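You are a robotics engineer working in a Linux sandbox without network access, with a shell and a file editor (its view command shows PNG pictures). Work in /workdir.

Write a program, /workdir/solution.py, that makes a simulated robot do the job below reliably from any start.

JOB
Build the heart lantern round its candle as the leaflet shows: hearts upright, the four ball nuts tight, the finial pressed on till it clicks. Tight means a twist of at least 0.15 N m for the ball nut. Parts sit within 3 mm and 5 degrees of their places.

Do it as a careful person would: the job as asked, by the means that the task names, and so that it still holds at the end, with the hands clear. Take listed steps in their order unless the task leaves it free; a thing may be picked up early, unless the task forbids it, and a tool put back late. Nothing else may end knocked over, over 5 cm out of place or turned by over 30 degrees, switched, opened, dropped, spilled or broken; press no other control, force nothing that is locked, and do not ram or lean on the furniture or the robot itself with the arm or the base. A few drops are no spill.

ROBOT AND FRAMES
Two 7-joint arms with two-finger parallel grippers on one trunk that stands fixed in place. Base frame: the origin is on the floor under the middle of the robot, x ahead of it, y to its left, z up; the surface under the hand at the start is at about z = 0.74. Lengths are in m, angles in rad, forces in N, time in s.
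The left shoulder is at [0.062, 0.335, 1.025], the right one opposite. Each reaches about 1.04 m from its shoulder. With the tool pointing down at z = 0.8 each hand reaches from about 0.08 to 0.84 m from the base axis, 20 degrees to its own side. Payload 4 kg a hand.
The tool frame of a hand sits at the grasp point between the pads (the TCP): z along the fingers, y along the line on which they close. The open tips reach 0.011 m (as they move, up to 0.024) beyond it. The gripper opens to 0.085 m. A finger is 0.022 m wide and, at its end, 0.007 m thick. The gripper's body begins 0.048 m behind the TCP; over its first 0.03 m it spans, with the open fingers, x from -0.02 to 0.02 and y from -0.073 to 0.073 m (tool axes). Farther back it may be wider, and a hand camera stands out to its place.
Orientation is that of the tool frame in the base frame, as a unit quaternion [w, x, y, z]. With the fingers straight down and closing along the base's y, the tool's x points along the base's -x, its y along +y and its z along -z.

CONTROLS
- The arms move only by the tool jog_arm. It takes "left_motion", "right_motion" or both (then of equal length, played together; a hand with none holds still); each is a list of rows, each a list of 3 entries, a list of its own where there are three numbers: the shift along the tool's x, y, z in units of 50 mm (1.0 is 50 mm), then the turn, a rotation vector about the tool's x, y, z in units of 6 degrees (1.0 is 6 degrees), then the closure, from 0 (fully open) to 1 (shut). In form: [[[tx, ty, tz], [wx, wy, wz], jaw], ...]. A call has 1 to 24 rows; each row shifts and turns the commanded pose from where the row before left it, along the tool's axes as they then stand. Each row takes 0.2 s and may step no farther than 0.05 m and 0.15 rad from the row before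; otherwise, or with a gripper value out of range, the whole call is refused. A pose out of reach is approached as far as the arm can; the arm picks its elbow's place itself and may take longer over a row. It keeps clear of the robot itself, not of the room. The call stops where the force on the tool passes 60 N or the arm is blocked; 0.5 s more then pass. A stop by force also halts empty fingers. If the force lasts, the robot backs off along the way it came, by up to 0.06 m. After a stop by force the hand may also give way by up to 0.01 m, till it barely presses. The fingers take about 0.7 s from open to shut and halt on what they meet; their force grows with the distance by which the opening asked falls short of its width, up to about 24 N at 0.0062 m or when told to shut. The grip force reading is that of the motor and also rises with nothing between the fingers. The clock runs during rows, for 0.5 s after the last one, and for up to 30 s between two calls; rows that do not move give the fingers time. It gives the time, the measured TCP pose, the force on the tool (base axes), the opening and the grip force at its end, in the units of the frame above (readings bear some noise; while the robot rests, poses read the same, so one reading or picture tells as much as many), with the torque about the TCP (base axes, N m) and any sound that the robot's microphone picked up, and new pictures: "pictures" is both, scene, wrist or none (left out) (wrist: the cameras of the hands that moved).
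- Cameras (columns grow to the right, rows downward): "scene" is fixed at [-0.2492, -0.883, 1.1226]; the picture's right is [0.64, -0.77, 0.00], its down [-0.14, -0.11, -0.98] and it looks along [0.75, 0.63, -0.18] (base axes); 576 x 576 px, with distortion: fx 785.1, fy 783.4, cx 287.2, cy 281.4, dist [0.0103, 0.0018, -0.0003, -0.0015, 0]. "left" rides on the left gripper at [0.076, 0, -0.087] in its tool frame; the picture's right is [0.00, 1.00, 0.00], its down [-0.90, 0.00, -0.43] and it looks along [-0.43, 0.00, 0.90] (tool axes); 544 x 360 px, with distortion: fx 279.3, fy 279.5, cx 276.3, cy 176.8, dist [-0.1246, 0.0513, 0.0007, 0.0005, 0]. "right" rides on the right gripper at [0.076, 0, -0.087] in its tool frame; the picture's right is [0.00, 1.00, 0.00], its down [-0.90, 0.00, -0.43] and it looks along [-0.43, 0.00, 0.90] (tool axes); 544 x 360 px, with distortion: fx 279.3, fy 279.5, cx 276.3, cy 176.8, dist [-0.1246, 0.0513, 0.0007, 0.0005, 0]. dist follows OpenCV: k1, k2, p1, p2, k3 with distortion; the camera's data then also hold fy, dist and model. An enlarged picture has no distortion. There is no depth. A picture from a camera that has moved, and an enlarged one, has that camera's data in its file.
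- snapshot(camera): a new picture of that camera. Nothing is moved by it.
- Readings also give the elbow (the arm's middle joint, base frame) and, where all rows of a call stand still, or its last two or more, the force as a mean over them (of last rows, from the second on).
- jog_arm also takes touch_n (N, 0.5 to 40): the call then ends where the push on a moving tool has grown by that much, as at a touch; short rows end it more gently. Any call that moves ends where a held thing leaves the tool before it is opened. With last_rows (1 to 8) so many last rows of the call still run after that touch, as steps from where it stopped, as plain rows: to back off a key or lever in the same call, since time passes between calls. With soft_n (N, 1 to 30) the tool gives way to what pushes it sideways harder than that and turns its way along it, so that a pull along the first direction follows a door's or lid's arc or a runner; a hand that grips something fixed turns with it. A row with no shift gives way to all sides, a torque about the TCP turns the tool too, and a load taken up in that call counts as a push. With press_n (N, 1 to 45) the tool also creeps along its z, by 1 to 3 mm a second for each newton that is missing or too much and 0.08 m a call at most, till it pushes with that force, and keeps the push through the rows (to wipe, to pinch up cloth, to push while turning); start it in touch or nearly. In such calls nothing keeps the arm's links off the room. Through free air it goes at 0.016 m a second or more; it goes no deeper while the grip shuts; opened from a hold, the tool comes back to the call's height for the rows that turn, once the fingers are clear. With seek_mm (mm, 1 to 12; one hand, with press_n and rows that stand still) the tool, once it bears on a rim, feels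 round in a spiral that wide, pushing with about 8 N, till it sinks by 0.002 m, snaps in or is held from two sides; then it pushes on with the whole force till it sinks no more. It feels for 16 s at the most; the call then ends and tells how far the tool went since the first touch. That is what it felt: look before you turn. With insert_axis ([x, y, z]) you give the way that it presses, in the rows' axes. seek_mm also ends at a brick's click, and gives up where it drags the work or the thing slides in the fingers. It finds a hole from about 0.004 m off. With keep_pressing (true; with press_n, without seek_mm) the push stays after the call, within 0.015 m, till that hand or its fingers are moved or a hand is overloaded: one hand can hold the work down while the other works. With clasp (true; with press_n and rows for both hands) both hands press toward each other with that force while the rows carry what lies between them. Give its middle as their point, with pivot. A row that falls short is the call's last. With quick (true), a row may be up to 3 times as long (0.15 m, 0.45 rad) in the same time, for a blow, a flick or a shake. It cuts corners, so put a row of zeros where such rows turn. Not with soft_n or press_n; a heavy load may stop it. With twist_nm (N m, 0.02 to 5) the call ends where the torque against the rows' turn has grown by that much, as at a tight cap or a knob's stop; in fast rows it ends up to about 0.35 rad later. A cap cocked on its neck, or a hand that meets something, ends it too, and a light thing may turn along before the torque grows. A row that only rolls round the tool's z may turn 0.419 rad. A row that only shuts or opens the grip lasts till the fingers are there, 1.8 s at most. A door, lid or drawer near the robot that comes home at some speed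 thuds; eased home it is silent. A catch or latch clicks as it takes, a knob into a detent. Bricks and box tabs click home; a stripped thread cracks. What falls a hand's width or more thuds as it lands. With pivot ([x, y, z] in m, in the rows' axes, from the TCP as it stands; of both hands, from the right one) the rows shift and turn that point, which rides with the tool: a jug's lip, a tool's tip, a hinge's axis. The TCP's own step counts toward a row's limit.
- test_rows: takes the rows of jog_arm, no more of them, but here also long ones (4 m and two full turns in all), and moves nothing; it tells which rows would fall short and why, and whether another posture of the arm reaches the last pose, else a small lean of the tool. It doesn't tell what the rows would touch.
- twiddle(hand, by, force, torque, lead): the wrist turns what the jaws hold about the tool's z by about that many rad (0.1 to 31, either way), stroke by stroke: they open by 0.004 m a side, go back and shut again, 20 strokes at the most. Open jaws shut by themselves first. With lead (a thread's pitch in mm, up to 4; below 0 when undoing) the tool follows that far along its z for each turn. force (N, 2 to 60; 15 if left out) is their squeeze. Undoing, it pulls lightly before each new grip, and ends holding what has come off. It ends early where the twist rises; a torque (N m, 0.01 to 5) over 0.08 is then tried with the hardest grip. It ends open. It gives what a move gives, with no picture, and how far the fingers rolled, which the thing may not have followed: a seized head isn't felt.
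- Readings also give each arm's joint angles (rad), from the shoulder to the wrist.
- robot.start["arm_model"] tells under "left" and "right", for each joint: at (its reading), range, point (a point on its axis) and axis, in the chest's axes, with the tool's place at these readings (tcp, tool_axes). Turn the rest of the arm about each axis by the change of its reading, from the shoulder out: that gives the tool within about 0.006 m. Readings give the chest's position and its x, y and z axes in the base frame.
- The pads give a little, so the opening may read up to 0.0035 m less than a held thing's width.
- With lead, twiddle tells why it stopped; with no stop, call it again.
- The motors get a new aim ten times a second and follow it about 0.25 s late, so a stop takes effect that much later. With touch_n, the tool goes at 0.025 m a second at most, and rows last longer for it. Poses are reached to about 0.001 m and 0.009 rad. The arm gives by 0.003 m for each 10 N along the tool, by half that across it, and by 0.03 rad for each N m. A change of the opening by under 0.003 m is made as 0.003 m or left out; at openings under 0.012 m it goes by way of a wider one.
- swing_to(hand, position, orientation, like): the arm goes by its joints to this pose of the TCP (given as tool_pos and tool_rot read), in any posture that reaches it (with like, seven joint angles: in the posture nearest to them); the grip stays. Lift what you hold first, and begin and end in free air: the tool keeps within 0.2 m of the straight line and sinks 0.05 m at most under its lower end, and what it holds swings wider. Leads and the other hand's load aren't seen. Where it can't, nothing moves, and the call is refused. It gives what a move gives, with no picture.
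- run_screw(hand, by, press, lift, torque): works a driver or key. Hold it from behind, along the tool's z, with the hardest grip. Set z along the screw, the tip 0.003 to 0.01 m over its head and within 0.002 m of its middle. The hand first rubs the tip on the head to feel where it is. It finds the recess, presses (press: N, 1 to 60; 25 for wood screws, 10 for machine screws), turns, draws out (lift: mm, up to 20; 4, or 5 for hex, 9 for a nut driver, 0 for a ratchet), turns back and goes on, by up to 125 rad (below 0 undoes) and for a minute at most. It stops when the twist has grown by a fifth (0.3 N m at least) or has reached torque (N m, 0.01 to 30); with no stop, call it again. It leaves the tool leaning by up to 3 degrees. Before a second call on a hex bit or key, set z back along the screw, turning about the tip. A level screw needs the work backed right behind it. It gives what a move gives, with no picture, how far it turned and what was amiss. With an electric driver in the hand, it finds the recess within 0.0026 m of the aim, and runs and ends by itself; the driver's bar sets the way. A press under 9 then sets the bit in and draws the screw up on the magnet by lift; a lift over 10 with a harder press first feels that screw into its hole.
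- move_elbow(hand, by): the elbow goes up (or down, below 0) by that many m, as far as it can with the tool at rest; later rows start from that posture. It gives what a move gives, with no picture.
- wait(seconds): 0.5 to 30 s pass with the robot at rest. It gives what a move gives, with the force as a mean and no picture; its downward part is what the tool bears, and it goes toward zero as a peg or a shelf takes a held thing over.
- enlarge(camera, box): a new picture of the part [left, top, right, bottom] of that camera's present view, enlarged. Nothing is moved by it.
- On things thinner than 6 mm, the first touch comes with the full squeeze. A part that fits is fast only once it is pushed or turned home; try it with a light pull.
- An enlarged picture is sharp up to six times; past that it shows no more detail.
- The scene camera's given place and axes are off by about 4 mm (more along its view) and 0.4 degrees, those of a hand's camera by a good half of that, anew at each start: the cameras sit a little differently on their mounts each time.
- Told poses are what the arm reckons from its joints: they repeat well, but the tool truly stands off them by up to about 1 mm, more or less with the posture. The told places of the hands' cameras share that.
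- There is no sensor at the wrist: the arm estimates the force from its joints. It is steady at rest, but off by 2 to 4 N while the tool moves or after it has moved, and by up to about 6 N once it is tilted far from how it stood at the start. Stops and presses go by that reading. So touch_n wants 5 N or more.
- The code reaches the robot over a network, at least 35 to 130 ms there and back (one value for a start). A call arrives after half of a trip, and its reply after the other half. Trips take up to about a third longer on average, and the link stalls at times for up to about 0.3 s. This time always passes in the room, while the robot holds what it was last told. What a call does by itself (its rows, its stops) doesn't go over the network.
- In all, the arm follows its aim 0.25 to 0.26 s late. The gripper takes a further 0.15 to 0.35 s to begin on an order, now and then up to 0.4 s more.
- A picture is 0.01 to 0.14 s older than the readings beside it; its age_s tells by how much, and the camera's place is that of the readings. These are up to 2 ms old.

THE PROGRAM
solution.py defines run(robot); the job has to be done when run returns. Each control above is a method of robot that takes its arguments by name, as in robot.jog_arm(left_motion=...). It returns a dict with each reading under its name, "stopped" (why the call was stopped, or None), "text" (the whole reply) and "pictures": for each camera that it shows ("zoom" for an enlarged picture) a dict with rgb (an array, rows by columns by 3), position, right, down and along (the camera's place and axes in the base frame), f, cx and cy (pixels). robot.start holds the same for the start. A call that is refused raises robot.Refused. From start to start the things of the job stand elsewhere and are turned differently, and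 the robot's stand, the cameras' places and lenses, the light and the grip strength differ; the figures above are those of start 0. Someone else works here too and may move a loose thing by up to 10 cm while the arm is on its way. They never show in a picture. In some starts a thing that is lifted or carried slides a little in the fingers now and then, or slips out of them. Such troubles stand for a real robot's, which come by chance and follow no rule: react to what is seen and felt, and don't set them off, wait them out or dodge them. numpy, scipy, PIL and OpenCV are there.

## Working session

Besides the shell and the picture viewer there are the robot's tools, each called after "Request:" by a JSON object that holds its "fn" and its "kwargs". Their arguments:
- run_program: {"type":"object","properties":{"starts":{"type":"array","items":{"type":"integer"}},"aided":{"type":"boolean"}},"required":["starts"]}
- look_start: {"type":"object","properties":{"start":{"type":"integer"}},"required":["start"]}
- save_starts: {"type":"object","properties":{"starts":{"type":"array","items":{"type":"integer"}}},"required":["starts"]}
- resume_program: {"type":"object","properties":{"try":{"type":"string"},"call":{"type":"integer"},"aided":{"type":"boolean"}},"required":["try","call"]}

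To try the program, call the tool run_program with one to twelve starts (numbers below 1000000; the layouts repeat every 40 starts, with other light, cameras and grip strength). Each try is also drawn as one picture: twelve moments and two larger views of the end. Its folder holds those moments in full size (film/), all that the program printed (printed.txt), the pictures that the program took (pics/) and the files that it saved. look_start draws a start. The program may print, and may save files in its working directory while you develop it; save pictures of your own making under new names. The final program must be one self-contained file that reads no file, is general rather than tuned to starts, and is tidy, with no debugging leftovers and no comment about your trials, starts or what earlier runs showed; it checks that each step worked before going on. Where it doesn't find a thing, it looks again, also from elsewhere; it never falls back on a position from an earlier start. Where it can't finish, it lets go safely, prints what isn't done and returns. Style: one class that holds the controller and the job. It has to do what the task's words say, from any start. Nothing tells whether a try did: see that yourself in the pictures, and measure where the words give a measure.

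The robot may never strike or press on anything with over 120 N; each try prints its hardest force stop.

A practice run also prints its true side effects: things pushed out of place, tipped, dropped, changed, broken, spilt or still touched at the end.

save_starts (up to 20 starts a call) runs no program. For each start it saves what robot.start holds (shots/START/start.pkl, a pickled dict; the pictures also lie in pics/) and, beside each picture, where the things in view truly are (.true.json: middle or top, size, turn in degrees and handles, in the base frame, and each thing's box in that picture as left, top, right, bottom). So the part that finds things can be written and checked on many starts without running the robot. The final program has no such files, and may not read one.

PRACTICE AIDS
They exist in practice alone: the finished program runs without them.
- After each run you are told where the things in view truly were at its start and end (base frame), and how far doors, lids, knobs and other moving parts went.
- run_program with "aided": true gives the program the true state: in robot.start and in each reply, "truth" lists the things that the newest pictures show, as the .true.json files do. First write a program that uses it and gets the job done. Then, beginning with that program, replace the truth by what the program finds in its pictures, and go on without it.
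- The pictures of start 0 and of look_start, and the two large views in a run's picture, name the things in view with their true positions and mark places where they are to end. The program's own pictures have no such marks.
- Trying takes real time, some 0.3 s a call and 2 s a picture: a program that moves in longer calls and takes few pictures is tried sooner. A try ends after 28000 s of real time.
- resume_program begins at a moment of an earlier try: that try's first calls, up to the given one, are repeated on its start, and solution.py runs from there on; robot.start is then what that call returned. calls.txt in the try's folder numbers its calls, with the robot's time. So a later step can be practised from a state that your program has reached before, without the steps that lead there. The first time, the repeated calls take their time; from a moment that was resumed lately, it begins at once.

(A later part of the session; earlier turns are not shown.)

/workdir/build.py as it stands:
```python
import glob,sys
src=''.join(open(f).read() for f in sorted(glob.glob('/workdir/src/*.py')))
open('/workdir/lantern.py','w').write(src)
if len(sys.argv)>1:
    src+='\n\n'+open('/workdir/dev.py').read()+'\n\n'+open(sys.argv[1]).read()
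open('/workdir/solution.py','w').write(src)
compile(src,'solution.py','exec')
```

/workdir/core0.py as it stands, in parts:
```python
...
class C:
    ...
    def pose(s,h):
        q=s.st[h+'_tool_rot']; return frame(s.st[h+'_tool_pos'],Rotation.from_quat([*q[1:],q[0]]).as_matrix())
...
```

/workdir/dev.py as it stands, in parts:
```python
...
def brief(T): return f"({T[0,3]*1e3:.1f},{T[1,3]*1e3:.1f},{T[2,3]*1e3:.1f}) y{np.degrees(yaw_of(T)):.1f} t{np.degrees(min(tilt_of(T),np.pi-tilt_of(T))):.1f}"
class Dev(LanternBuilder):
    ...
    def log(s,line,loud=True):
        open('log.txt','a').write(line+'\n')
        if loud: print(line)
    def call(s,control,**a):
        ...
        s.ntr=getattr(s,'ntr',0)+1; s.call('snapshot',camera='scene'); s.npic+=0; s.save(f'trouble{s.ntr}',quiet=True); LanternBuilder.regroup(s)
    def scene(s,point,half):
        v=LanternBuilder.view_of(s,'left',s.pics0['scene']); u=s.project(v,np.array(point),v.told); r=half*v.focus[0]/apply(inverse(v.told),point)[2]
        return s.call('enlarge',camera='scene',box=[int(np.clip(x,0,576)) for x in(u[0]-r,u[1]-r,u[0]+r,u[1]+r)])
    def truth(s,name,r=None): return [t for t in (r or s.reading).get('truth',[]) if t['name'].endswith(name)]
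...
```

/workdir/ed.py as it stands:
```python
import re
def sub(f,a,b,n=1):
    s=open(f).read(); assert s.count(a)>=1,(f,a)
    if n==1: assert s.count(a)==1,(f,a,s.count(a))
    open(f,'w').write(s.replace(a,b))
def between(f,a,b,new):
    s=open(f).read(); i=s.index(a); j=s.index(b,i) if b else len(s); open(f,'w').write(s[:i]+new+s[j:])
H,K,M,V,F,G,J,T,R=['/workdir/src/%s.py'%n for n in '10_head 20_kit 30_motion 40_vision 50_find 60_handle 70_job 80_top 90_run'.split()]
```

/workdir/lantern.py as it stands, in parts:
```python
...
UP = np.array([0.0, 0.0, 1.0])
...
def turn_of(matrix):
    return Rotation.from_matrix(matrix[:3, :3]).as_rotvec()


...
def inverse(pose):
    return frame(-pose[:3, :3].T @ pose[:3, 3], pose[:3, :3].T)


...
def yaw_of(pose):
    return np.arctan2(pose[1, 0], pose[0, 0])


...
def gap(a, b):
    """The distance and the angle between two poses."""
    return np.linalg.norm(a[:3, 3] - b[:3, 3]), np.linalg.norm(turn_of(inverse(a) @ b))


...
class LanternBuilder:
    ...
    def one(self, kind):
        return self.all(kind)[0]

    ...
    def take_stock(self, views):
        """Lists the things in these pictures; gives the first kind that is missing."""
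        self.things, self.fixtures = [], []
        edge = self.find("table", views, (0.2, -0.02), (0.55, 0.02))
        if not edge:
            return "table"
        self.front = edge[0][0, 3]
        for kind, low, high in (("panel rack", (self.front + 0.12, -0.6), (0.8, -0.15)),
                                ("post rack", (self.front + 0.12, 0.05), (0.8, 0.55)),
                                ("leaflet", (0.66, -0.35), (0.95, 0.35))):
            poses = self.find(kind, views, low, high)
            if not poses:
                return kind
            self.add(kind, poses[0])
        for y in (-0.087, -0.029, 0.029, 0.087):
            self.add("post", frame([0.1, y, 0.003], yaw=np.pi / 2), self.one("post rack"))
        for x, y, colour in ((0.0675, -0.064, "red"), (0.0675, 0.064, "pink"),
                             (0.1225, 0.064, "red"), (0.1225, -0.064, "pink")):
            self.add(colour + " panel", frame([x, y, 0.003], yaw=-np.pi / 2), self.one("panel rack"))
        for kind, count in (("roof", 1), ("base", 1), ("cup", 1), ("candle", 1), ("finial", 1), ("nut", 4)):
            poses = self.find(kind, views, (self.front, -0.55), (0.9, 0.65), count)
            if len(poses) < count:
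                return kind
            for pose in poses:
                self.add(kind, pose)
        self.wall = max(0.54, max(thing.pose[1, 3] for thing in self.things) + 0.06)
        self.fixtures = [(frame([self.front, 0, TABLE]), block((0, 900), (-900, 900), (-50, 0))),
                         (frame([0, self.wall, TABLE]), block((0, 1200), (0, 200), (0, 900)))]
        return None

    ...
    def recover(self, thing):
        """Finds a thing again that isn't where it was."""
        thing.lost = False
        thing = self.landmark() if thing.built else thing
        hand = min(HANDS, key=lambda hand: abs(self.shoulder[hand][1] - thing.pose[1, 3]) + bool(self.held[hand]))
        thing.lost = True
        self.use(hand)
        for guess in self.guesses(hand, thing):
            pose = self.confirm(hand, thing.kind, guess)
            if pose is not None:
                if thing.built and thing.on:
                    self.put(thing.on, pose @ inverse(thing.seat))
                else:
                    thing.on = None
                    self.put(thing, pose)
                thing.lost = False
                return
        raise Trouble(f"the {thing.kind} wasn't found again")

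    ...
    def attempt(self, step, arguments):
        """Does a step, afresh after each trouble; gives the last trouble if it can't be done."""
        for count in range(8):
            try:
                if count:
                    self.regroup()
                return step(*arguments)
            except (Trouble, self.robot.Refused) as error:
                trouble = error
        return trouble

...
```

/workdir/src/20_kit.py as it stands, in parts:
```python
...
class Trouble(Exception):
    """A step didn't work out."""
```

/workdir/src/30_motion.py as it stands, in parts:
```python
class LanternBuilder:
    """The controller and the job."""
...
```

View /workdir/v/a.png

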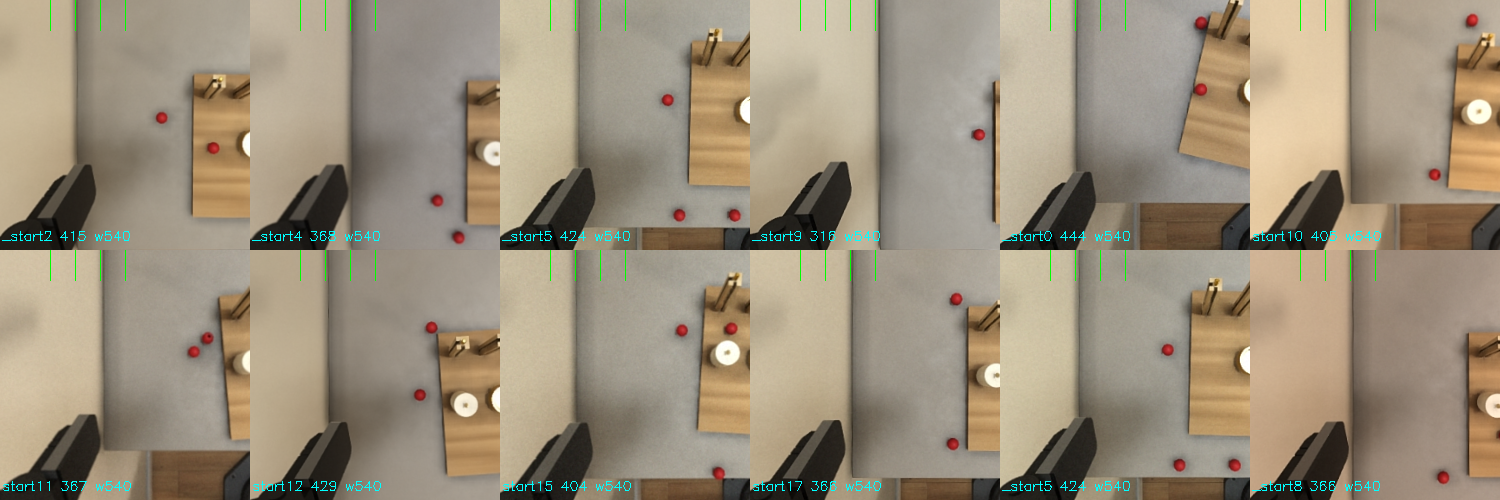

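```bash
cd /workdir && cat > e1.py <<'E'
from ed import *
sub(F,'''max(0.54, max(thing.pose[1, 3] for thing in self.things) + 0.06)''','''max(0.54, self.one("post rack").pose[1, 3] + 0.28)''')
sub(K,'''    """A step didn't work out."""''','''    """A step didn't work out."""


class Stuck(Trouble):
    """A step didn't work out, and another try wouldn't help."""''')
sub(F,'''raise Trouble(f"the {thing.kind} wasn't found again")''','''raise Stuck(f"the {thing.kind} wasn't found again")''')
sub(R,'''            except (Trouble, self.robot.Refused) as error:''','''            except Stuck as error:
                return error
            except (Trouble, self.robot.Refused) as error:''')
sub('dev.py','''    def scene(s''','''    goal=None
    def enter_grooves(s,hand,goal):
        s.goal=goal; s.log(f'  GROOVES {brief(goal)} vs base {np.round((inverse(s.one("base").pose@s.held[hand].seat)@goal)[:2,3]*1e3,2)} {np.degrees(yaw_of(inverse(s.one("base").pose@s.held[hand].seat)@goal)):.2f}',False)
        try: out=LanternBuilder.enter_grooves(s,hand,goal)
        finally: s.goal=None
        if out is None: s.log(f'  CAUGHT #{s.ncall}'); s.scene(goal[:3,3]+.1*UP,.12)
        return out
    def inspect(s,hand,*a):
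        g=s.held[hand].grip; p=LanternBuilder.inspect(s,hand,*a)
        if s.goal is not None:
            d=inverse(s.goal)@p; s.log(f'  MISS {np.round(d[:3,3]*1e3,2)} rot {np.round(np.degrees(turn_of(d)),2)} moved {gap(g,s.held[hand].grip)[0]*1e3:.1f}',False)
        return p
    def scene(s''')
sub('dev.py','''        return s.call('enlarge',camera='scene',box''','''        return s.call('enlarge',camera='scene',box''')
E
python3 e1.py && python3 build.py x_c.py && cat x_c.py
```

```text
def run(robot):
    s=Dev(robot); s.verbose=False
    stretch(s,'finding the parts','the roof'); s.save('end')
```

Request:
{"fn": "run_program", "kwargs": {"starts": [0,10,16,13,19,41,43,44,46,47,51,54]}}

```text
start 0: the program ran to its end; ended at 510 s after 339 calls; force stops 0; side effects: none; picture: runs/031_start0/film.png
truly, at the start (base frame, m): lantern base middle [0.653, -0.019, 0.749], turned 92.0 degrees; corner post middle [0.776, 0.36, 0.821], turned -103.0 degrees; red heart panel middle [0.773, -0.226, 0.807], turned -86.0 degrees; corner post middle [0.763, 0.303, 0.821], turned -103.0 degrees; pink heart panel middle [0.781, -0.354, 0.807], turned -86.0 degrees; corner post middle [0.749, 0.247, 0.821], turned -103.0 degrees; red heart panel middle [0.726, -0.357, 0.807], turned -86.0 degrees; corner post middle [0.736, 0.19, 0.821], turned -103.0 degrees; pink heart panel middle [0.718, -0.229, 0.807], turned -86.0 degrees; gold candle cup middle [0.663, 0.296, 0.769], turned -103.0 degrees; battery pillar candle middle [0.733, 0.108, 0.784], turned 85.0 degrees; lantern roof middle [0.59, -0.301, 0.787], turned -86.0 degrees; ball nut middle [0.668, 0.399, 0.766], turned 154.0 degrees; ball nut middle [0.533, 0.002, 0.751], turned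 50.0 degrees; ball nut middle [0.654, 0.163, 0.751], turned 180.0 degrees; ball nut middle [0.8, 0.398, 0.751], turned -169.0 degrees
truly, at the end (base frame, m): lantern base middle [0.525, 0.001, 0.749], turned 90.0 degrees; corner post middle [0.47, 0.056, 0.824], turned 90.0 degrees; red heart panel middle [0.471, 0.001, 0.822], turned -90.0 degrees; corner post middle [0.58, 0.056, 0.824], turned 0.0 degrees; pink heart panel middle [0.525, 0.056, 0.822], turned 180.0 degrees; corner post middle [0.58, -0.054, 0.824], turned -91.0 degrees; red heart panel middle [0.581, 0.001, 0.822], turned 90.0 degrees; corner post middle [0.47, -0.054, 0.824], turned -180.0 degrees; pink heart panel middle [0.525, -0.054, 0.822], turned 0.0 degrees; gold candle cup middle [0.526, 0.001, 0.759], turned -164.0 degrees; battery pillar candle middle [0.526, 0.001, 0.793], turned 85.0 degrees; lantern roof middle [0.525, 0.002, 0.905], turned -90.0 degrees; ball nut middle [0.668, 0.399, 0.766], turned 154.0 degrees; ball nut middle [0.575, 0.349, 0.766], turned 80.0 degrees; ball nut middle [0.654, 0.163, 0.751], turned 180.0 degrees; heart finial middle [0.57, 0.26, 0.762], turned -90.0 degrees
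== CKPT end call 339 t 509.8 real 1396

start 10: the program ran to its end; ended at 581 s after 410 calls; force stops 0; side effects: lantern roof is still touched; picture: runs/031_start10/film.png
truly, at the start (base frame, m): lantern base middle [0.67, -0.092, 0.749], turned 94.0 degrees; corner post middle [0.717, 0.357, 0.821], turned -94.0 degrees; red heart panel middle [0.784, -0.323, 0.807], turned -90.0 degrees; corner post middle [0.713, 0.299, 0.821], turned -94.0 degrees; pink heart panel middle [0.783, -0.451, 0.807], turned -90.0 degrees; corner post middle [0.709, 0.241, 0.821], turned -94.0 degrees; red heart panel middle [0.728, -0.45, 0.807], turned -90.0 degrees; corner post middle [0.704, 0.183, 0.821], turned -94.0 degrees; pink heart panel middle [0.729, -0.322, 0.807], turned -90.0 degrees; gold candle cup middle [0.616, 0.277, 0.769], turned -94.0 degrees; battery pillar candle middle [0.622, 0.357, 0.799], turned -94.0 degrees; lantern roof middle [0.596, -0.386, 0.787], turned -90.0 degrees; ball nut middle [0.512, 0.03, 0.751], turned 121.0 degrees; ball nut middle [0.746, 0.112, 0.751], turned -149.0 degrees; ball nut middle [0.806, 0.354, 0.751], turned -107.0 degrees; ball nut middle [0.505, 0.429, 0.751], turned 88.0 degrees
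truly, at the end (base frame, m): lantern base middle [0.528, 0.001, 0.749], turned 91.0 degrees; corner post middle [0.472, 0.056, 0.824], turned 91.0 degrees; red heart panel middle [0.473, 0.001, 0.822], turned -89.0 degrees; corner post middle [0.582, 0.057, 0.824], turned 0.0 degrees; pink heart panel middle [0.526, 0.057, 0.822], turned -179.0 degrees; corner post middle [0.583, -0.053, 0.824], turned -90.0 degrees; red heart panel middle [0.583, 0.002, 0.822], turned 91.0 degrees; corner post middle [0.473, -0.054, 0.824], turned -179.0 degrees; pink heart panel middle [0.529, -0.054, 0.822], turned 1.0 degrees; gold candle cup middle [0.527, 0.002, 0.759], turned -93.0 degrees; battery pillar candle middle [0.527, 0.002, 0.793], turned -124.0 degrees; lantern roof middle [0.45, -0.384, 1.06], turned -90.0 degrees; ball nut middle [0.529, 0.33, 0.766], turned 150.0 degrees; ball nut middle [0.746, 0.112, 0.751], turned -149.0 degrees; ball nut middle [0.806, 0.354, 0.751], turned -107.0 degrees; ball nut middle [0.505, 0.429, 0.751], turned 88.0 degrees
  CAUGHT #300
  fit69 spot #338 (526.1,-2.3,740.0) y-1.4 t0.0 d [0. 0. 0.] q0.00
  TROUBLE #338 the base isn't where it was | attempt>fit_roof>fit_part>insert>spot
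  TROUBLE #407 the base wasn't found again | attempt>regroup>regroup>recover>recover
GAVE UP in the roof
== CKPT trouble call 410 t 579.9 real 1636
== CKPT end call 410 t 579.9 real 1636

start 16: the program ran to its end; ended at 2058 s after 1684 calls; force stops 0; side effects: lantern panel is still touched; picture: runs/031_start16/film.png
truly, at the start (base frame, m): lantern base middle [0.673, 0.062, 0.749], turned -93.0 degrees; corner post middle [0.745, 0.487, 0.821], turned -90.0 degrees; red heart panel middle [0.77, -0.114, 0.807], turned -85.0 degrees; corner post middle [0.745, 0.429, 0.821], turned -90.0 degrees; pink heart panel middle [0.781, -0.241, 0.807], turned -85.0 degrees; corner post middle [0.745, 0.371, 0.821], turned -90.0 degrees; red heart panel middle [0.726, -0.246, 0.807], turned -85.0 degrees; corner post middle [0.745, 0.313, 0.821], turned -90.0 degrees; pink heart panel middle [0.715, -0.118, 0.807], turned -85.0 degrees; gold candle cup middle [0.65, 0.4, 0.769], turned -90.0 degrees; battery pillar candle middle [0.827, 0.471, 0.784], turned 3.0 degrees; lantern roof middle [0.589, -0.194, 0.787], turned -85.0 degrees; ball nut middle [0.471, 0.447, 0.751], turned -5.0 degrees; ball nut middle [0.599, 0.308, 0.766], turned -80.0 degrees; ball nut middle [0.691, 0.286, 0.766], turned 36.0 degrees; ball nut middle [0.751, 0.568, 0.751], turned 136.0 degrees
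truly, at the end (base frame, m): lantern base middle [0.545, 0.012, 0.749], turned -97.0 degrees; corner post middle [0.496, 0.073, 0.824], turned 87.0 degrees; red heart panel middle [0.491, 0.017, 0.967], turned -97.0 degrees; corner post middle [0.606, 0.061, 0.824], turned -5.0 degrees; pink heart panel middle [0.775, -0.246, 0.807], turned -85.0 degrees; corner post middle [0.558, -0.104, 0.784], turned -85.0 degrees; red heart panel middle [0.575, 0.026, 0.801], turned -158.0 degrees; corner post middle [0.484, -0.036, 0.824], turned 173.0 degrees; pink heart panel middle [0.71, -0.123, 0.807], turned -85.0 degrees; gold candle cup middle [0.544, 0.012, 0.759], turned 172.0 degrees; battery pillar candle middle [0.543, 0.012, 0.793], turned -56.0 degrees; lantern roof middle [0.584, -0.198, 0.787], turned -85.0 degrees; ball nut middle [0.471, 0.447, 0.751], turned -5.0 degrees; ball nut middle [0.599, 0.308, 0.766], turned -80.0 degrees; ball nut middle [0.751, 0.568, 0.751], turned 136.0 degrees; heart finial middle [0.544, 0.199, 0.747], turned 150.0 degrees
  CAUGHT #188
  CAUGHT #210
  CAUGHT #230
  CAUGHT #248
  CAUGHT #266
  TROUBLE #267 a red panel didn't go into its grooves | <module>>run>stretch>attempt>fit_panel
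  CAUGHT #314
  CAUGHT #369
  TROUBLE #370 a red panel didn't go into its grooves | <module>>run>stretch>attempt>fit_panel
  TROUBLE #465 a red panel didn't go into its grooves | <module>>run>stretch>attempt>fit_panel
  TROUBLE #557 a red panel didn't go into its grooves | <module>>run>stretch>attempt>fit_panel
  CAUGHT #611
  TROUBLE #650 a red panel didn't go into its grooves | <module>>run>stretch>attempt>fit_panel
  TROUBLE #748 a red panel didn't go into its grooves | <module>>run>stretch>attempt>fit_panel
  CAUGHT #854
  TROUBLE #855 a red panel didn't go into its grooves | <module>>run>stretch>attempt>fit_panel
  CAUGHT #873
  CAUGHT #927
  TROUBLE #1013 a red panel didn't go into its grooves | <module>>run>stretch>attempt>fit_panel
  TROUBLE #1113 a red panel didn't go into its grooves | <module>>run>stretch>attempt>fit_panel
  TROUBLE #1208 a red panel didn't go into its grooves | <module>>run>stretch>attempt>fit_panel
  TROUBLE #1301 a red panel didn't go into its grooves | <module>>run>stretch>attempt>fit_panel
  TROUBLE #1392 a red panel didn't go into its grooves | <module>>run>stretch>attempt>fit_panel
  TROUBLE #1485 a red panel didn't go into its grooves | <module>>run>stretch>attempt>fit_panel
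  TROUBLE #1578 a red panel didn't go into its grooves | <module>>run>stretch>attempt>fit_panel
  TROUBLE #1681 a red panel didn't go into its grooves | <module>>run>stretch>attempt>fit_panel
GAVE UP in red panel 2
== CKPT trouble call 1684 t 2057.6 real 8728
== CKPT end call 1684 t 2057.6 real 8728

start 13: the program ran to its end; ended at 517 s after 331 calls; force stops 0; side effects: none; picture: runs/031_start13/film.png
truly, at the start (base frame, m): lantern base middle [0.695, -0.097, 0.749], turned 11.0 degrees; corner post middle [0.745, 0.337, 0.821], turned -90.0 degrees; red heart panel middle [0.758, -0.307, 0.807], turned -84.0 degrees; corner post middle [0.745, 0.279, 0.821], turned -90.0 degrees; pink heart panel middle [0.772, -0.434, 0.807], turned -84.0 degrees; corner post middle [0.745, 0.221, 0.821], turned -90.0 degrees; red heart panel middle [0.717, -0.44, 0.807], turned -84.0 degrees; corner post middle [0.745, 0.163, 0.821], turned -90.0 degrees; pink heart panel middle [0.703, -0.313, 0.807], turned -84.0 degrees; gold candle cup middle [0.65, 0.25, 0.769], turned -90.0 degrees; battery pillar candle middle [0.65, 0.33, 0.799], turned -90.0 degrees; lantern roof middle [0.579, -0.391, 0.787], turned -84.0 degrees; ball nut middle [0.707, 0.227, 0.766], turned -153.0 degrees; ball nut middle [0.681, 0.404, 0.751], turned 176.0 degrees; ball nut middle [0.528, -0.12, 0.751], turned -147.0 degrees; ball nut middle [0.807, 0.161, 0.751], turned -117.0 degrees
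truly, at the end (base frame, m): lantern base middle [0.528, 0.001, 0.749], turned 0.0 degrees; corner post middle [0.473, 0.056, 0.824], turned 91.0 degrees; red heart panel middle [0.474, 0.001, 0.822], turned 90.0 degrees; corner post middle [0.584, 0.056, 0.824], turned 0.0 degrees; pink heart panel middle [0.528, 0.056, 0.822], turned 180.0 degrees; corner post middle [0.583, -0.054, 0.824], turned -90.0 degrees; red heart panel middle [0.584, 0.001, 0.822], turned 90.0 degrees; corner post middle [0.474, -0.054, 0.824], turned -180.0 degrees; pink heart panel middle [0.528, -0.054, 0.822], turned 0.0 degrees; gold candle cup middle [0.529, 0.001, 0.759], turned -90.0 degrees; battery pillar candle middle [0.528, 0.001, 0.793], turned -120.0 degrees; lantern roof middle [0.528, 0.001, 0.905], turned -89.0 degrees; ball nut middle [0.707, 0.227, 0.766], turned -153.0 degrees; ball nut middle [0.681, 0.404, 0.751], turned 176.0 degrees; ball nut middle [0.557, 0.19, 0.766], turned -117.0 degrees; ball nut middle [0.807, 0.161, 0.751], turned -117.0 degrees
== CKPT end call 331 t 516.5 real 1416

start 19: the program ran to its end; ended at 567 s after 374 calls; force stops 0; side effects: none; picture: runs/031_start19/film.png
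truly, at the start (base frame, m): lantern base middle [0.598, -0.151, 0.749], turned 107.0 degrees; corner post middle [0.679, 0.327, 0.821], turned -92.0 degrees; red heart panel middle [0.712, -0.342, 0.807], turned -79.0 degrees; corner post middle [0.677, 0.269, 0.821], turned -92.0 degrees; pink heart panel middle [0.736, -0.468, 0.807], turned -79.0 degrees; corner post middle [0.676, 0.211, 0.821], turned -92.0 degrees; red heart panel middle [0.682, -0.478, 0.807], turned -79.0 degrees; corner post middle [0.674, 0.153, 0.821], turned -92.0 degrees; pink heart panel middle [0.658, -0.352, 0.807], turned -79.0 degrees; gold candle cup middle [0.581, 0.243, 0.769], turned -92.0 degrees; battery pillar candle middle [0.511, 0.006, 0.784], turned -160.0 degrees; lantern roof middle [0.54, -0.44, 0.787], turned -79.0 degrees; ball nut middle [0.408, 0.278, 0.751], turned -2.0 degrees; ball nut middle [0.588, 0.002, 0.751], turned -40.0 degrees; ball nut middle [0.435, 0.101, 0.751], turned 134.0 degrees; ball nut middle [0.636, 0.37, 0.751], turned -48.0 degrees
truly, at the end (base frame, m): lantern base middle [0.49, -0.001, 0.749], turned 90.0 degrees; corner post middle [0.435, 0.054, 0.824], turned 91.0 degrees; red heart panel middle [0.435, -0.002, 0.822], turned 90.0 degrees; corner post middle [0.545, 0.054, 0.824], turned 1.0 degrees; pink heart panel middle [0.736, -0.468, 0.807], turned -79.0 degrees; corner post middle [0.545, -0.056, 0.824], turned -91.0 degrees; red heart panel middle [0.546, -0.001, 0.822], turned 90.0 degrees; corner post middle [0.435, -0.056, 0.824], turned -180.0 degrees; pink heart panel middle [0.6, -0.134, 0.742], turned -32.0 degrees; gold candle cup middle [0.491, -0.001, 0.759], turned -91.0 degrees; battery pillar candle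 middle [0.491, -0.001, 0.793], turned -165.0 degrees; lantern roof middle [0.54, -0.44, 0.787], turned -79.0 degrees; ball nut middle [0.408, 0.278, 0.751], turned -2.0 degrees; ball nut middle [0.528, 0.43, 0.751], turned -136.0 degrees; ball nut middle [0.636, 0.37, 0.751], turned -48.0 degrees; heart finial middle [0.749, -0.093, 0.747], turned -86.0 degrees
  fit7 spot #76 (588.6,3.8,749.0) y0.0 t0.0 d [0. 0. 0.] q0.00
  TROUBLE #76 the nut isn't where it was | put_aside>shift>take>grasp>spot
  RECOVERED nut #77-92 (588.6,1.7,749.0) y0.0 t0.0 -> (551.7,91.0,748.9) y0.0 t0.0
  #300 t479 r  (527.7,-150.1,1028.5) y-15.7 t0.1 F [-0.4, 0.5, 1.6] Mz 0.0 w0.0 q0.2,-0.6  STOP 9: the held thing left the tool {'heard': 'thud'}
  TROUBLE #300 the pink panel slipped from the fingers | carry>settle>travel>follow>check_hold
  fit48 confirm #316 (493.2,-37.9,770.4) y8.2 t0.0 d [ 0.4 -1.4  0.4] q0.18
  TROUBLE #371 the pink panel wasn't found again | attempt>regroup>regroup>recover>recover
GAVE UP in pink panel 1
== CKPT trouble call 374 t 565.6 real 1442
== CKPT end call 374 t 565.6 real 1442

start 41: the program ran to its end; ended at 396 s after 292 calls; force stops 0; side effects: lantern panel is still touched; picture: runs/031_start41/film.png
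truly, at the start (base frame, m): lantern base middle [0.563, -0.055, 0.749], turned -108.0 degrees; corner post middle [0.651, 0.381, 0.821], turned -91.0 degrees; red heart panel middle [0.679, -0.271, 0.807], turned -93.0 degrees; corner post middle [0.65, 0.323, 0.821], turned -91.0 degrees; pink heart panel middle [0.672, -0.398, 0.807], turned -93.0 degrees; corner post middle [0.649, 0.265, 0.821], turned -91.0 degrees; red heart panel middle [0.617, -0.396, 0.807], turned -93.0 degrees; corner post middle [0.647, 0.207, 0.821], turned -91.0 degrees; pink heart panel middle [0.624, -0.268, 0.807], turned -93.0 degrees; gold candle cup middle [0.554, 0.296, 0.769], turned -91.0 degrees; battery pillar candle middle [0.556, 0.376, 0.799], turned -91.0 degrees; lantern roof middle [0.489, -0.325, 0.787], turned -93.0 degrees; ball nut middle [0.377, 0.24, 0.751], turned 86.0 degrees; ball nut middle [0.657, 0.459, 0.751], turned -107.0 degrees; ball nut middle [0.441, -0.03, 0.751], turned 80.0 degrees; ball nut middle [0.382, 0.05, 0.751], turned 28.0 degrees
truly, at the end (base frame, m): lantern base middle [0.49, 0.001, 0.749], turned -90.0 degrees; corner post middle [0.435, 0.056, 0.824], turned 90.0 degrees; red heart panel middle [0.679, -0.271, 0.807], turned -93.0 degrees; corner post middle [0.545, 0.056, 0.824], turned -1.0 degrees; pink heart panel middle [0.672, -0.398, 0.807], turned -93.0 degrees; corner post middle [0.545, -0.06, 0.825], turned -90.0 degrees; red heart panel middle [0.545, -0.033, 0.959], turned 90.0 degrees; corner post middle [0.435, -0.054, 0.824], turned 180.0 degrees; pink heart panel middle [0.624, -0.268, 0.807], turned -93.0 degrees; gold candle cup middle [0.491, 0.001, 0.759], turned -91.0 degrees; battery pillar candle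 middle [0.491, 0.001, 0.793], turned -121.0 degrees; lantern roof middle [0.488, -0.325, 0.787], turned -93.0 degrees; ball nut middle [0.377, 0.24, 0.751], turned 86.0 degrees; ball nut middle [0.657, 0.459, 0.751], turned -107.0 degrees; ball nut middle [0.466, 0.232, 0.766], turned 111.0 degrees; ball nut middle [0.457, 0.341, 0.766], turned 58.0 degrees
  fit32 inspect #212 (546.0,2.9,895.1) y90.1 t1.1 d [ 0.4  3.6 -1.2] q0.34
  TROUBLE #212 the red panel isn't seen in the fingers | enter_grooves>enter_grooves>line_up>inspect>inspect
  fit36 inspect #223 (544.5,-7.7,893.1) y90.1 t2.7 d [ 0.  -6.3 -2.6] q0.26
  TROUBLE #223 the red panel isn't seen in the fingers | enter_grooves>enter_grooves>line_up>inspect>inspect
  fit40 inspect #234 (544.2,-7.2,893.5) y90.2 t2.5 d [ 0.  -5.6 -2.4] q0.26
  TROUBLE #234 the red panel isn't seen in the fingers | enter_grooves>enter_grooves>line_up>inspect>inspect
  fit44 inspect #245 (544.8,3.0,898.5) y90.3 t0.7 d [-0.1  1.8  0.1] q0.32
  TROUBLE #245 the red panel isn't seen in the fingers | enter_grooves>enter_grooves>line_up>inspect>inspect
  fit48 inspect #256 (545.4,2.6,895.9) y90.6 t0.9 d [-0.1  2.   0.1] q0.37
  TROUBLE #256 the red panel isn't seen in the fingers | enter_grooves>enter_grooves>line_up>inspect>inspect
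  fit52 inspect #267 (543.8,2.7,896.5) y90.4 t0.8 d [-0.2  1.8  0.1] q0.35
  TROUBLE #267 the red panel isn't seen in the fingers | enter_grooves>enter_grooves>line_up>inspect>inspect
  fit56 inspect #278 (544.8,-4.8,891.0) y89.7 t1.4 d [ 0.4 -3.3 -1.5] q0.25
  TROUBLE #278 the red panel isn't seen in the fingers | enter_grooves>enter_grooves>line_up>inspect>inspect
  fit60 inspect #289 (545.3,-3.0,891.9) y89.8 t0.9 d [ 0.4 -2.  -0.9] q0.25
  TROUBLE #289 the red panel isn't seen in the fingers | enter_grooves>enter_grooves>line_up>inspect>inspect
GAVE UP in red panel 1
== CKPT trouble call 292 t 394.9 real 1066
== CKPT end call 292 t 394.9 real 1066

start 43: the program ran to its end; ended at 488 s after 344 calls; force stops 0; side effects: none; picture: runs/031_start43/film.png
truly, at the start (base frame, m): lantern base middle [0.636, 0.016, 0.749], turned -4.0 degrees; corner post middle [0.687, 0.491, 0.821], turned -81.0 degrees; red heart panel middle [0.736, -0.195, 0.807], turned -98.0 degrees; corner post middle [0.696, 0.434, 0.821], turned -81.0 degrees; pink heart panel middle [0.718, -0.322, 0.807], turned -98.0 degrees; corner post middle [0.705, 0.377, 0.821], turned -81.0 degrees; red heart panel middle [0.664, -0.315, 0.807], turned -98.0 degrees; corner post middle [0.714, 0.319, 0.821], turned -81.0 degrees; pink heart panel middle [0.682, -0.188, 0.807], turned -98.0 degrees; gold candle cup middle [0.607, 0.39, 0.769], turned -81.0 degrees; battery pillar candle middle [0.594, 0.469, 0.799], turned -81.0 degrees; lantern roof middle [0.542, -0.233, 0.787], turned -98.0 degrees; ball nut middle [0.46, 0.481, 0.766], turned 98.0 degrees; ball nut middle [0.44, 0.085, 0.751], turned 136.0 degrees; ball nut middle [0.421, 0.21, 0.751], turned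 12.0 degrees; ball nut middle [0.522, 0.111, 0.751], turned -144.0 degrees
truly, at the end (base frame, m): lantern base middle [0.5, 0.001, 0.749], turned -1.0 degrees; corner post middle [0.446, 0.057, 0.824], turned 89.0 degrees; red heart panel middle [0.445, 0.002, 0.822], turned -91.0 degrees; corner post middle [0.556, 0.055, 0.824], turned 0.0 degrees; pink heart panel middle [0.501, 0.056, 0.822], turned 179.0 degrees; corner post middle [0.555, -0.054, 0.824], turned -91.0 degrees; red heart panel middle [0.556, 0.0, 0.822], turned -91.0 degrees; corner post middle [0.445, -0.053, 0.824], turned -180.0 degrees; pink heart panel middle [0.499, -0.054, 0.822], turned -1.0 degrees; gold candle cup middle [0.501, 0.001, 0.759], turned -81.0 degrees; battery pillar candle middle [0.501, 0.001, 0.793], turned -141.0 degrees; lantern roof middle [0.5, 0.001, 0.905], turned -91.0 degrees; ball nut middle [0.46, 0.481, 0.766], turned 98.0 degrees; ball nut middle [0.506, 0.401, 0.766], turned 166.0 degrees; ball nut middle [0.421, 0.21, 0.751], turned 12.0 degrees; ball nut middle [0.526, 0.311, 0.766], turned -114.0 degrees
  CAUGHT #243
== CKPT end call 344 t 488.2 real 1373

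start 44: the program ran to its end; ended at 453 s after 309 calls; force stops 0; side effects: none; picture: runs/031_start44/film.png
truly, at the start (base frame, m): lantern base middle [0.559, -0.103, 0.749], turned -169.0 degrees; corner post middle [0.645, 0.337, 0.821], turned -90.0 degrees; red heart panel middle [0.673, -0.339, 0.807], turned -94.0 degrees; corner post middle [0.645, 0.279, 0.821], turned -90.0 degrees; pink heart panel middle [0.664, -0.466, 0.807], turned -94.0 degrees; corner post middle [0.645, 0.221, 0.821], turned -90.0 degrees; red heart panel middle [0.609, -0.462, 0.807], turned -94.0 degrees; corner post middle [0.645, 0.163, 0.821], turned -90.0 degrees; pink heart panel middle [0.619, -0.334, 0.807], turned -94.0 degrees; gold candle cup middle [0.55, 0.25, 0.769], turned -90.0 degrees; battery pillar candle middle [0.55, 0.33, 0.799], turned -90.0 degrees; lantern roof middle [0.482, -0.388, 0.787], turned -94.0 degrees; ball nut middle [0.45, 0.423, 0.751], turned -118.0 degrees; ball nut middle [0.377, 0.381, 0.751], turned 28.0 degrees; ball nut middle [0.492, 0.104, 0.751], turned -57.0 degrees; ball nut middle [0.421, 0.003, 0.751], turned -136.0 degrees
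truly, at the end (base frame, m): lantern base middle [0.49, -0.01, 0.749], turned -179.0 degrees; corner post middle [0.434, 0.044, 0.824], turned 91.0 degrees; red heart panel middle [0.429, -0.161, 0.742], turned -7.0 degrees; corner post middle [0.544, 0.045, 0.824], turned 2.0 degrees; pink heart panel middle [0.664, -0.466, 0.807], turned -94.0 degrees; corner post middle [0.545, -0.065, 0.824], turned -90.0 degrees; red heart panel middle [0.545, -0.01, 0.822], turned 91.0 degrees; corner post middle [0.435, -0.066, 0.824], turned -179.0 degrees; pink heart panel middle [0.619, -0.334, 0.807], turned -94.0 degrees; gold candle cup middle [0.49, -0.01, 0.759], turned -89.0 degrees; battery pillar candle middle [0.49, -0.011, 0.793], turned -119.0 degrees; lantern roof middle [0.482, -0.388, 0.787], turned -94.0 degrees; ball nut middle [0.45, 0.423, 0.751], turned -118.0 degrees; ball nut middle [0.377, 0.381, 0.751], turned 28.0 degrees; ball nut middle [0.457, 0.3, 0.766], turned -106.0 degrees; heart finial middle [0.712, 0.049, 0.747], turned -175.0 degrees
  #235 t368 r  (446.6,-66.9,1048.0) y91.3 t0.4 F [1.5, 0.2, -2.9] Mz -0.03 w0.0 q-0.4,0.9  STOP 10: the held thing left the tool {'heard': 'thud'}
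  TROUBLE #235 the red panel slipped from the fingers | carry>settle>travel>follow>check_hold
  fit38 confirm #251 (542.8,-8.4,747.0) y-89.9 t0.0 d [0. 0. 0.] q0.00
  TROUBLE #306 the red panel wasn't found again | attempt>regroup>regroup>recover>recover
GAVE UP in red panel 2
== CKPT trouble call 309 t 451.9 real 1115
== CKPT end call 309 t 451.9 real 1115

start 46: the program ran to its end; ended at 479 s after 361 calls; force stops 0; side effects: lantern panel is still touched; picture: runs/031_start46/film.png
truly, at the start (base frame, m): lantern base middle [0.51, 0.057, 0.749], turned 44.0 degrees; corner post middle [0.645, 0.437, 0.821], turned -90.0 degrees; red heart panel middle [0.662, -0.22, 0.807], turned -80.0 degrees; corner post middle [0.645, 0.379, 0.821], turned -90.0 degrees; pink heart panel middle [0.684, -0.346, 0.807], turned -80.0 degrees; corner post middle [0.645, 0.321, 0.821], turned -90.0 degrees; red heart panel middle [0.63, -0.356, 0.807], turned -80.0 degrees; corner post middle [0.645, 0.263, 0.821], turned -90.0 degrees; pink heart panel middle [0.608, -0.23, 0.807], turned -80.0 degrees; gold candle cup middle [0.55, 0.35, 0.769], turned -90.0 degrees; battery pillar candle middle [0.55, 0.43, 0.799], turned -90.0 degrees; lantern roof middle [0.489, -0.315, 0.787], turned -80.0 degrees; ball nut middle [0.383, 0.436, 0.751], turned -144.0 degrees; ball nut middle [0.639, 0.487, 0.751], turned 93.0 degrees; ball nut middle [0.37, 0.164, 0.751], turned 129.0 degrees; ball nut middle [0.494, 0.399, 0.766], turned 67.0 degrees
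truly, at the end (base frame, m): lantern base middle [0.477, -0.013, 0.749], turned 104.0 degrees; corner post middle [0.41, 0.027, 0.824], turned 104.0 degrees; red heart panel middle [0.407, -0.384, 1.029], turned -180.0 degrees; corner post middle [0.516, 0.053, 0.824], turned 14.0 degrees; pink heart panel middle [0.684, -0.346, 0.807], turned -80.0 degrees; corner post middle [0.544, -0.053, 0.824], turned -76.0 degrees; red heart panel middle [0.53, 0.001, 0.822], turned 105.0 degrees; corner post middle [0.439, -0.097, 0.829], turned -166.0 degrees; pink heart panel middle [0.608, -0.23, 0.807], turned -80.0 degrees; gold candle cup middle [0.477, -0.014, 0.759], turned -144.0 degrees; battery pillar candle middle [0.478, -0.014, 0.793], turned -135.0 degrees; lantern roof middle [0.489, -0.315, 0.787], turned -80.0 degrees; ball nut middle [0.383, 0.436, 0.751], turned -144.0 degrees; ball nut middle [0.639, 0.487, 0.751], turned 93.0 degrees; ball nut middle [0.37, 0.164, 0.751], turned 129.0 degrees; ball nut middle [0.494, 0.399, 0.766], turned 67.0 degrees
  #70 t118 l  (490.1,10.9,906.1) y-45.5 t0.5 F [-0.7, -0.1, 0.2] Mz 0.02 w41.3 q-0.3,-0.0  STOP 14: the held thing left the tool 
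  TROUBLE #70 the cup slipped from the fingers | carry>settle>travel>follow>check_hold
  RECOVERED cup #71-86 (490.6,9.8,870.0) y-90.3 t0.0 -> (492.3,9.3,745.4) y0.0 t0.0
  CAUGHT #248
  CAUGHT #264
  fit62 spot #289 (476.1,-8.4,740.0) y5.4 t0.0 d [-0.5 -1.9  0. ] q0.08
  TROUBLE #289 the base isn't where it was | stretch>attempt>fit_panel>find_grooves>spot
  TROUBLE #358 the base wasn't found again | attempt>regroup>regroup>recover>recover
GAVE UP in red panel 2
== CKPT trouble call 361 t 477.9 real 1409
== CKPT end call 361 t 477.9 real 1409

start 47: the program ran to its end; ended at 470 s after 315 calls; force stops 0; side effects: none; picture: runs/031_start47/film.png
truly, at the start (base frame, m): lantern base middle [0.645, 0.076, 0.749], turned -1.0 degrees; corner post middle [0.726, 0.449, 0.821], turned -89.0 degrees; red heart panel middle [0.738, -0.191, 0.807], turned -91.0 degrees; corner post middle [0.727, 0.391, 0.821], turned -89.0 degrees; pink heart panel middle [0.735, -0.319, 0.807], turned -91.0 degrees; corner post middle [0.728, 0.333, 0.821], turned -89.0 degrees; red heart panel middle [0.68, -0.317, 0.807], turned -91.0 degrees; corner post middle [0.729, 0.275, 0.821], turned -89.0 degrees; pink heart panel middle [0.683, -0.189, 0.807], turned -91.0 degrees; gold candle cup middle [0.633, 0.36, 0.769], turned -89.0 degrees; battery pillar candle middle [0.631, 0.44, 0.799], turned -89.0 degrees; lantern roof middle [0.549, -0.25, 0.787], turned -91.0 degrees; ball nut middle [0.56, 0.509, 0.751], turned -13.0 degrees; ball nut middle [0.494, 0.376, 0.766], turned -33.0 degrees; ball nut middle [0.577, 0.436, 0.766], turned 143.0 degrees; ball nut middle [0.45, 0.305, 0.751], turned 74.0 degrees
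truly, at the end (base frame, m): lantern base middle [0.5, -0.001, 0.749], turned 0.0 degrees; corner post middle [0.446, 0.054, 0.824], turned 91.0 degrees; red heart panel middle [0.446, -0.002, 0.822], turned -90.0 degrees; corner post middle [0.556, 0.054, 0.824], turned 0.0 degrees; pink heart panel middle [0.501, 0.054, 0.822], turned 180.0 degrees; corner post middle [0.555, -0.057, 0.824], turned -90.0 degrees; red heart panel middle [0.555, -0.002, 0.822], turned -90.0 degrees; corner post middle [0.445, -0.057, 0.824], turned 180.0 degrees; pink heart panel middle [0.499, -0.057, 0.822], turned 0.0 degrees; gold candle cup middle [0.501, -0.002, 0.759], turned -179.0 degrees; battery pillar candle middle [0.5, -0.002, 0.793], turned -149.0 degrees; lantern roof middle [0.501, -0.001, 0.905], turned -90.0 degrees; ball nut middle [0.56, 0.509, 0.751], turned -13.0 degrees; ball nut middle [0.493, 0.376, 0.766], turned -33.0 degrees; ball nut middle [0.577, 0.436, 0.766], turned 143.0 degrees; ball nut middle [0.45, 0.305, 0.751], turned 74.0 degrees
== CKPT end call 315 t 469.5 real 1279

start 51: the program ran to its end; ended at 496 s after 339 calls; force stops 0; side effects: none; picture: runs/031_start51/film.png
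truly, at the start (base frame, m): lantern base middle [0.57, -0.121, 0.749], turned -77.0 degrees; corner post middle [0.712, 0.335, 0.821], turned -85.0 degrees; red heart panel middle [0.77, -0.296, 0.807], turned -83.0 degrees; corner post middle [0.717, 0.277, 0.821], turned -85.0 degrees; pink heart panel middle [0.786, -0.423, 0.807], turned -83.0 degrees; corner post middle [0.722, 0.22, 0.821], turned -85.0 degrees; red heart panel middle [0.731, -0.43, 0.807], turned -83.0 degrees; corner post middle [0.727, 0.162, 0.821], turned -85.0 degrees; pink heart panel middle [0.715, -0.303, 0.807], turned -83.0 degrees; gold candle cup middle [0.625, 0.24, 0.769], turned -85.0 degrees; battery pillar candle middle [0.618, 0.32, 0.799], turned -85.0 degrees; lantern roof middle [0.592, -0.382, 0.787], turned -83.0 degrees; ball nut middle [0.642, 0.415, 0.751], turned -20.0 degrees; ball nut middle [0.809, 0.191, 0.751], turned -96.0 degrees; ball nut middle [0.668, 0.389, 0.75], turned -137.0 degrees; ball nut middle [0.499, 0.051, 0.751], turned 156.0 degrees
truly, at the end (base frame, m): lantern base middle [0.527, 0.0, 0.749], turned -91.0 degrees; corner post middle [0.473, 0.056, 0.824], turned 86.0 degrees; red heart panel middle [0.472, 0.0, 0.822], turned 89.0 degrees; corner post middle [0.583, 0.055, 0.824], turned 2.0 degrees; pink heart panel middle [0.528, 0.055, 0.822], turned 179.0 degrees; corner post middle [0.581, -0.056, 0.824], turned -92.0 degrees; red heart panel middle [0.582, -0.001, 0.822], turned 89.0 degrees; corner post middle [0.471, -0.054, 0.824], turned 179.0 degrees; pink heart panel middle [0.526, -0.055, 0.822], turned -1.0 degrees; gold candle cup middle [0.527, 0.0, 0.759], turned -86.0 degrees; battery pillar candle middle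 [0.527, 0.0, 0.793], turned -116.0 degrees; lantern roof middle [0.528, 0.0, 0.905], turned -91.0 degrees; ball nut middle [0.642, 0.415, 0.751], turned -20.0 degrees; ball nut middle [0.809, 0.191, 0.751], turned -96.0 degrees; ball nut middle [0.668, 0.389, 0.75], turned -137.0 degrees; ball nut middle [0.526, 0.279, 0.766], turned -174.0 degrees
== CKPT end call 339 t 496.1 real 1405

start 54: the program ran to its end; ended at 454 s after 318 calls; force stops 0; side effects: none; picture: runs/031_start54/film.png
truly, at the start (base frame, m): lantern base middle [0.698, 0.018, 0.749], turned -109.0 degrees; corner post middle [0.745, 0.437, 0.821], turned -90.0 degrees; red heart panel middle [0.746, -0.165, 0.807], turned -79.0 degrees; corner post middle [0.745, 0.379, 0.821], turned -90.0 degrees; pink heart panel middle [0.77, -0.291, 0.807], turned -79.0 degrees; corner post middle [0.745, 0.321, 0.821], turned -90.0 degrees; red heart panel middle [0.716, -0.301, 0.807], turned -79.0 degrees; corner post middle [0.745, 0.263, 0.821], turned -90.0 degrees; pink heart panel middle [0.692, -0.176, 0.807], turned -79.0 degrees; gold candle cup middle [0.65, 0.35, 0.769], turned -90.0 degrees; battery pillar candle middle [0.65, 0.43, 0.799], turned -90.0 degrees; lantern roof middle [0.575, -0.264, 0.787], turned -79.0 degrees; ball nut middle [0.664, 0.163, 0.751], turned -175.0 degrees; ball nut middle [0.542, 0.501, 0.751], turned 155.0 degrees; ball nut middle [0.481, 0.465, 0.751], turned 79.0 degrees; ball nut middle [0.46, 0.139, 0.751], turned 165.0 degrees
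truly, at the end (base frame, m): lantern base middle [0.53, 0.0, 0.749], turned -90.0 degrees; corner post middle [0.475, 0.055, 0.824], turned 90.0 degrees; red heart panel middle [0.476, 0.001, 0.822], turned -90.0 degrees; corner post middle [0.585, 0.055, 0.824], turned 0.0 degrees; pink heart panel middle [0.53, 0.055, 0.822], turned 180.0 degrees; corner post middle [0.585, -0.055, 0.824], turned -90.0 degrees; red heart panel middle [0.585, -0.001, 0.822], turned 90.0 degrees; corner post middle [0.475, -0.055, 0.824], turned 180.0 degrees; pink heart panel middle [0.53, -0.055, 0.822], turned 0.0 degrees; gold candle cup middle [0.531, 0.0, 0.759], turned 180.0 degrees; battery pillar candle middle [0.531, 0.0, 0.793], turned -120.0 degrees; lantern roof middle [0.531, 0.0, 0.905], turned -90.0 degrees; ball nut middle [0.664, 0.163, 0.751], turned -175.0 degrees; ball nut middle [0.542, 0.501, 0.751], turned 155.0 degrees; ball nut middle [0.481, 0.465, 0.751], turned 79.0 degrees; ball nut middle [0.551, 0.281, 0.766], turned -165.0 degrees
== CKPT end call 318 t 453.6 real 1268
```

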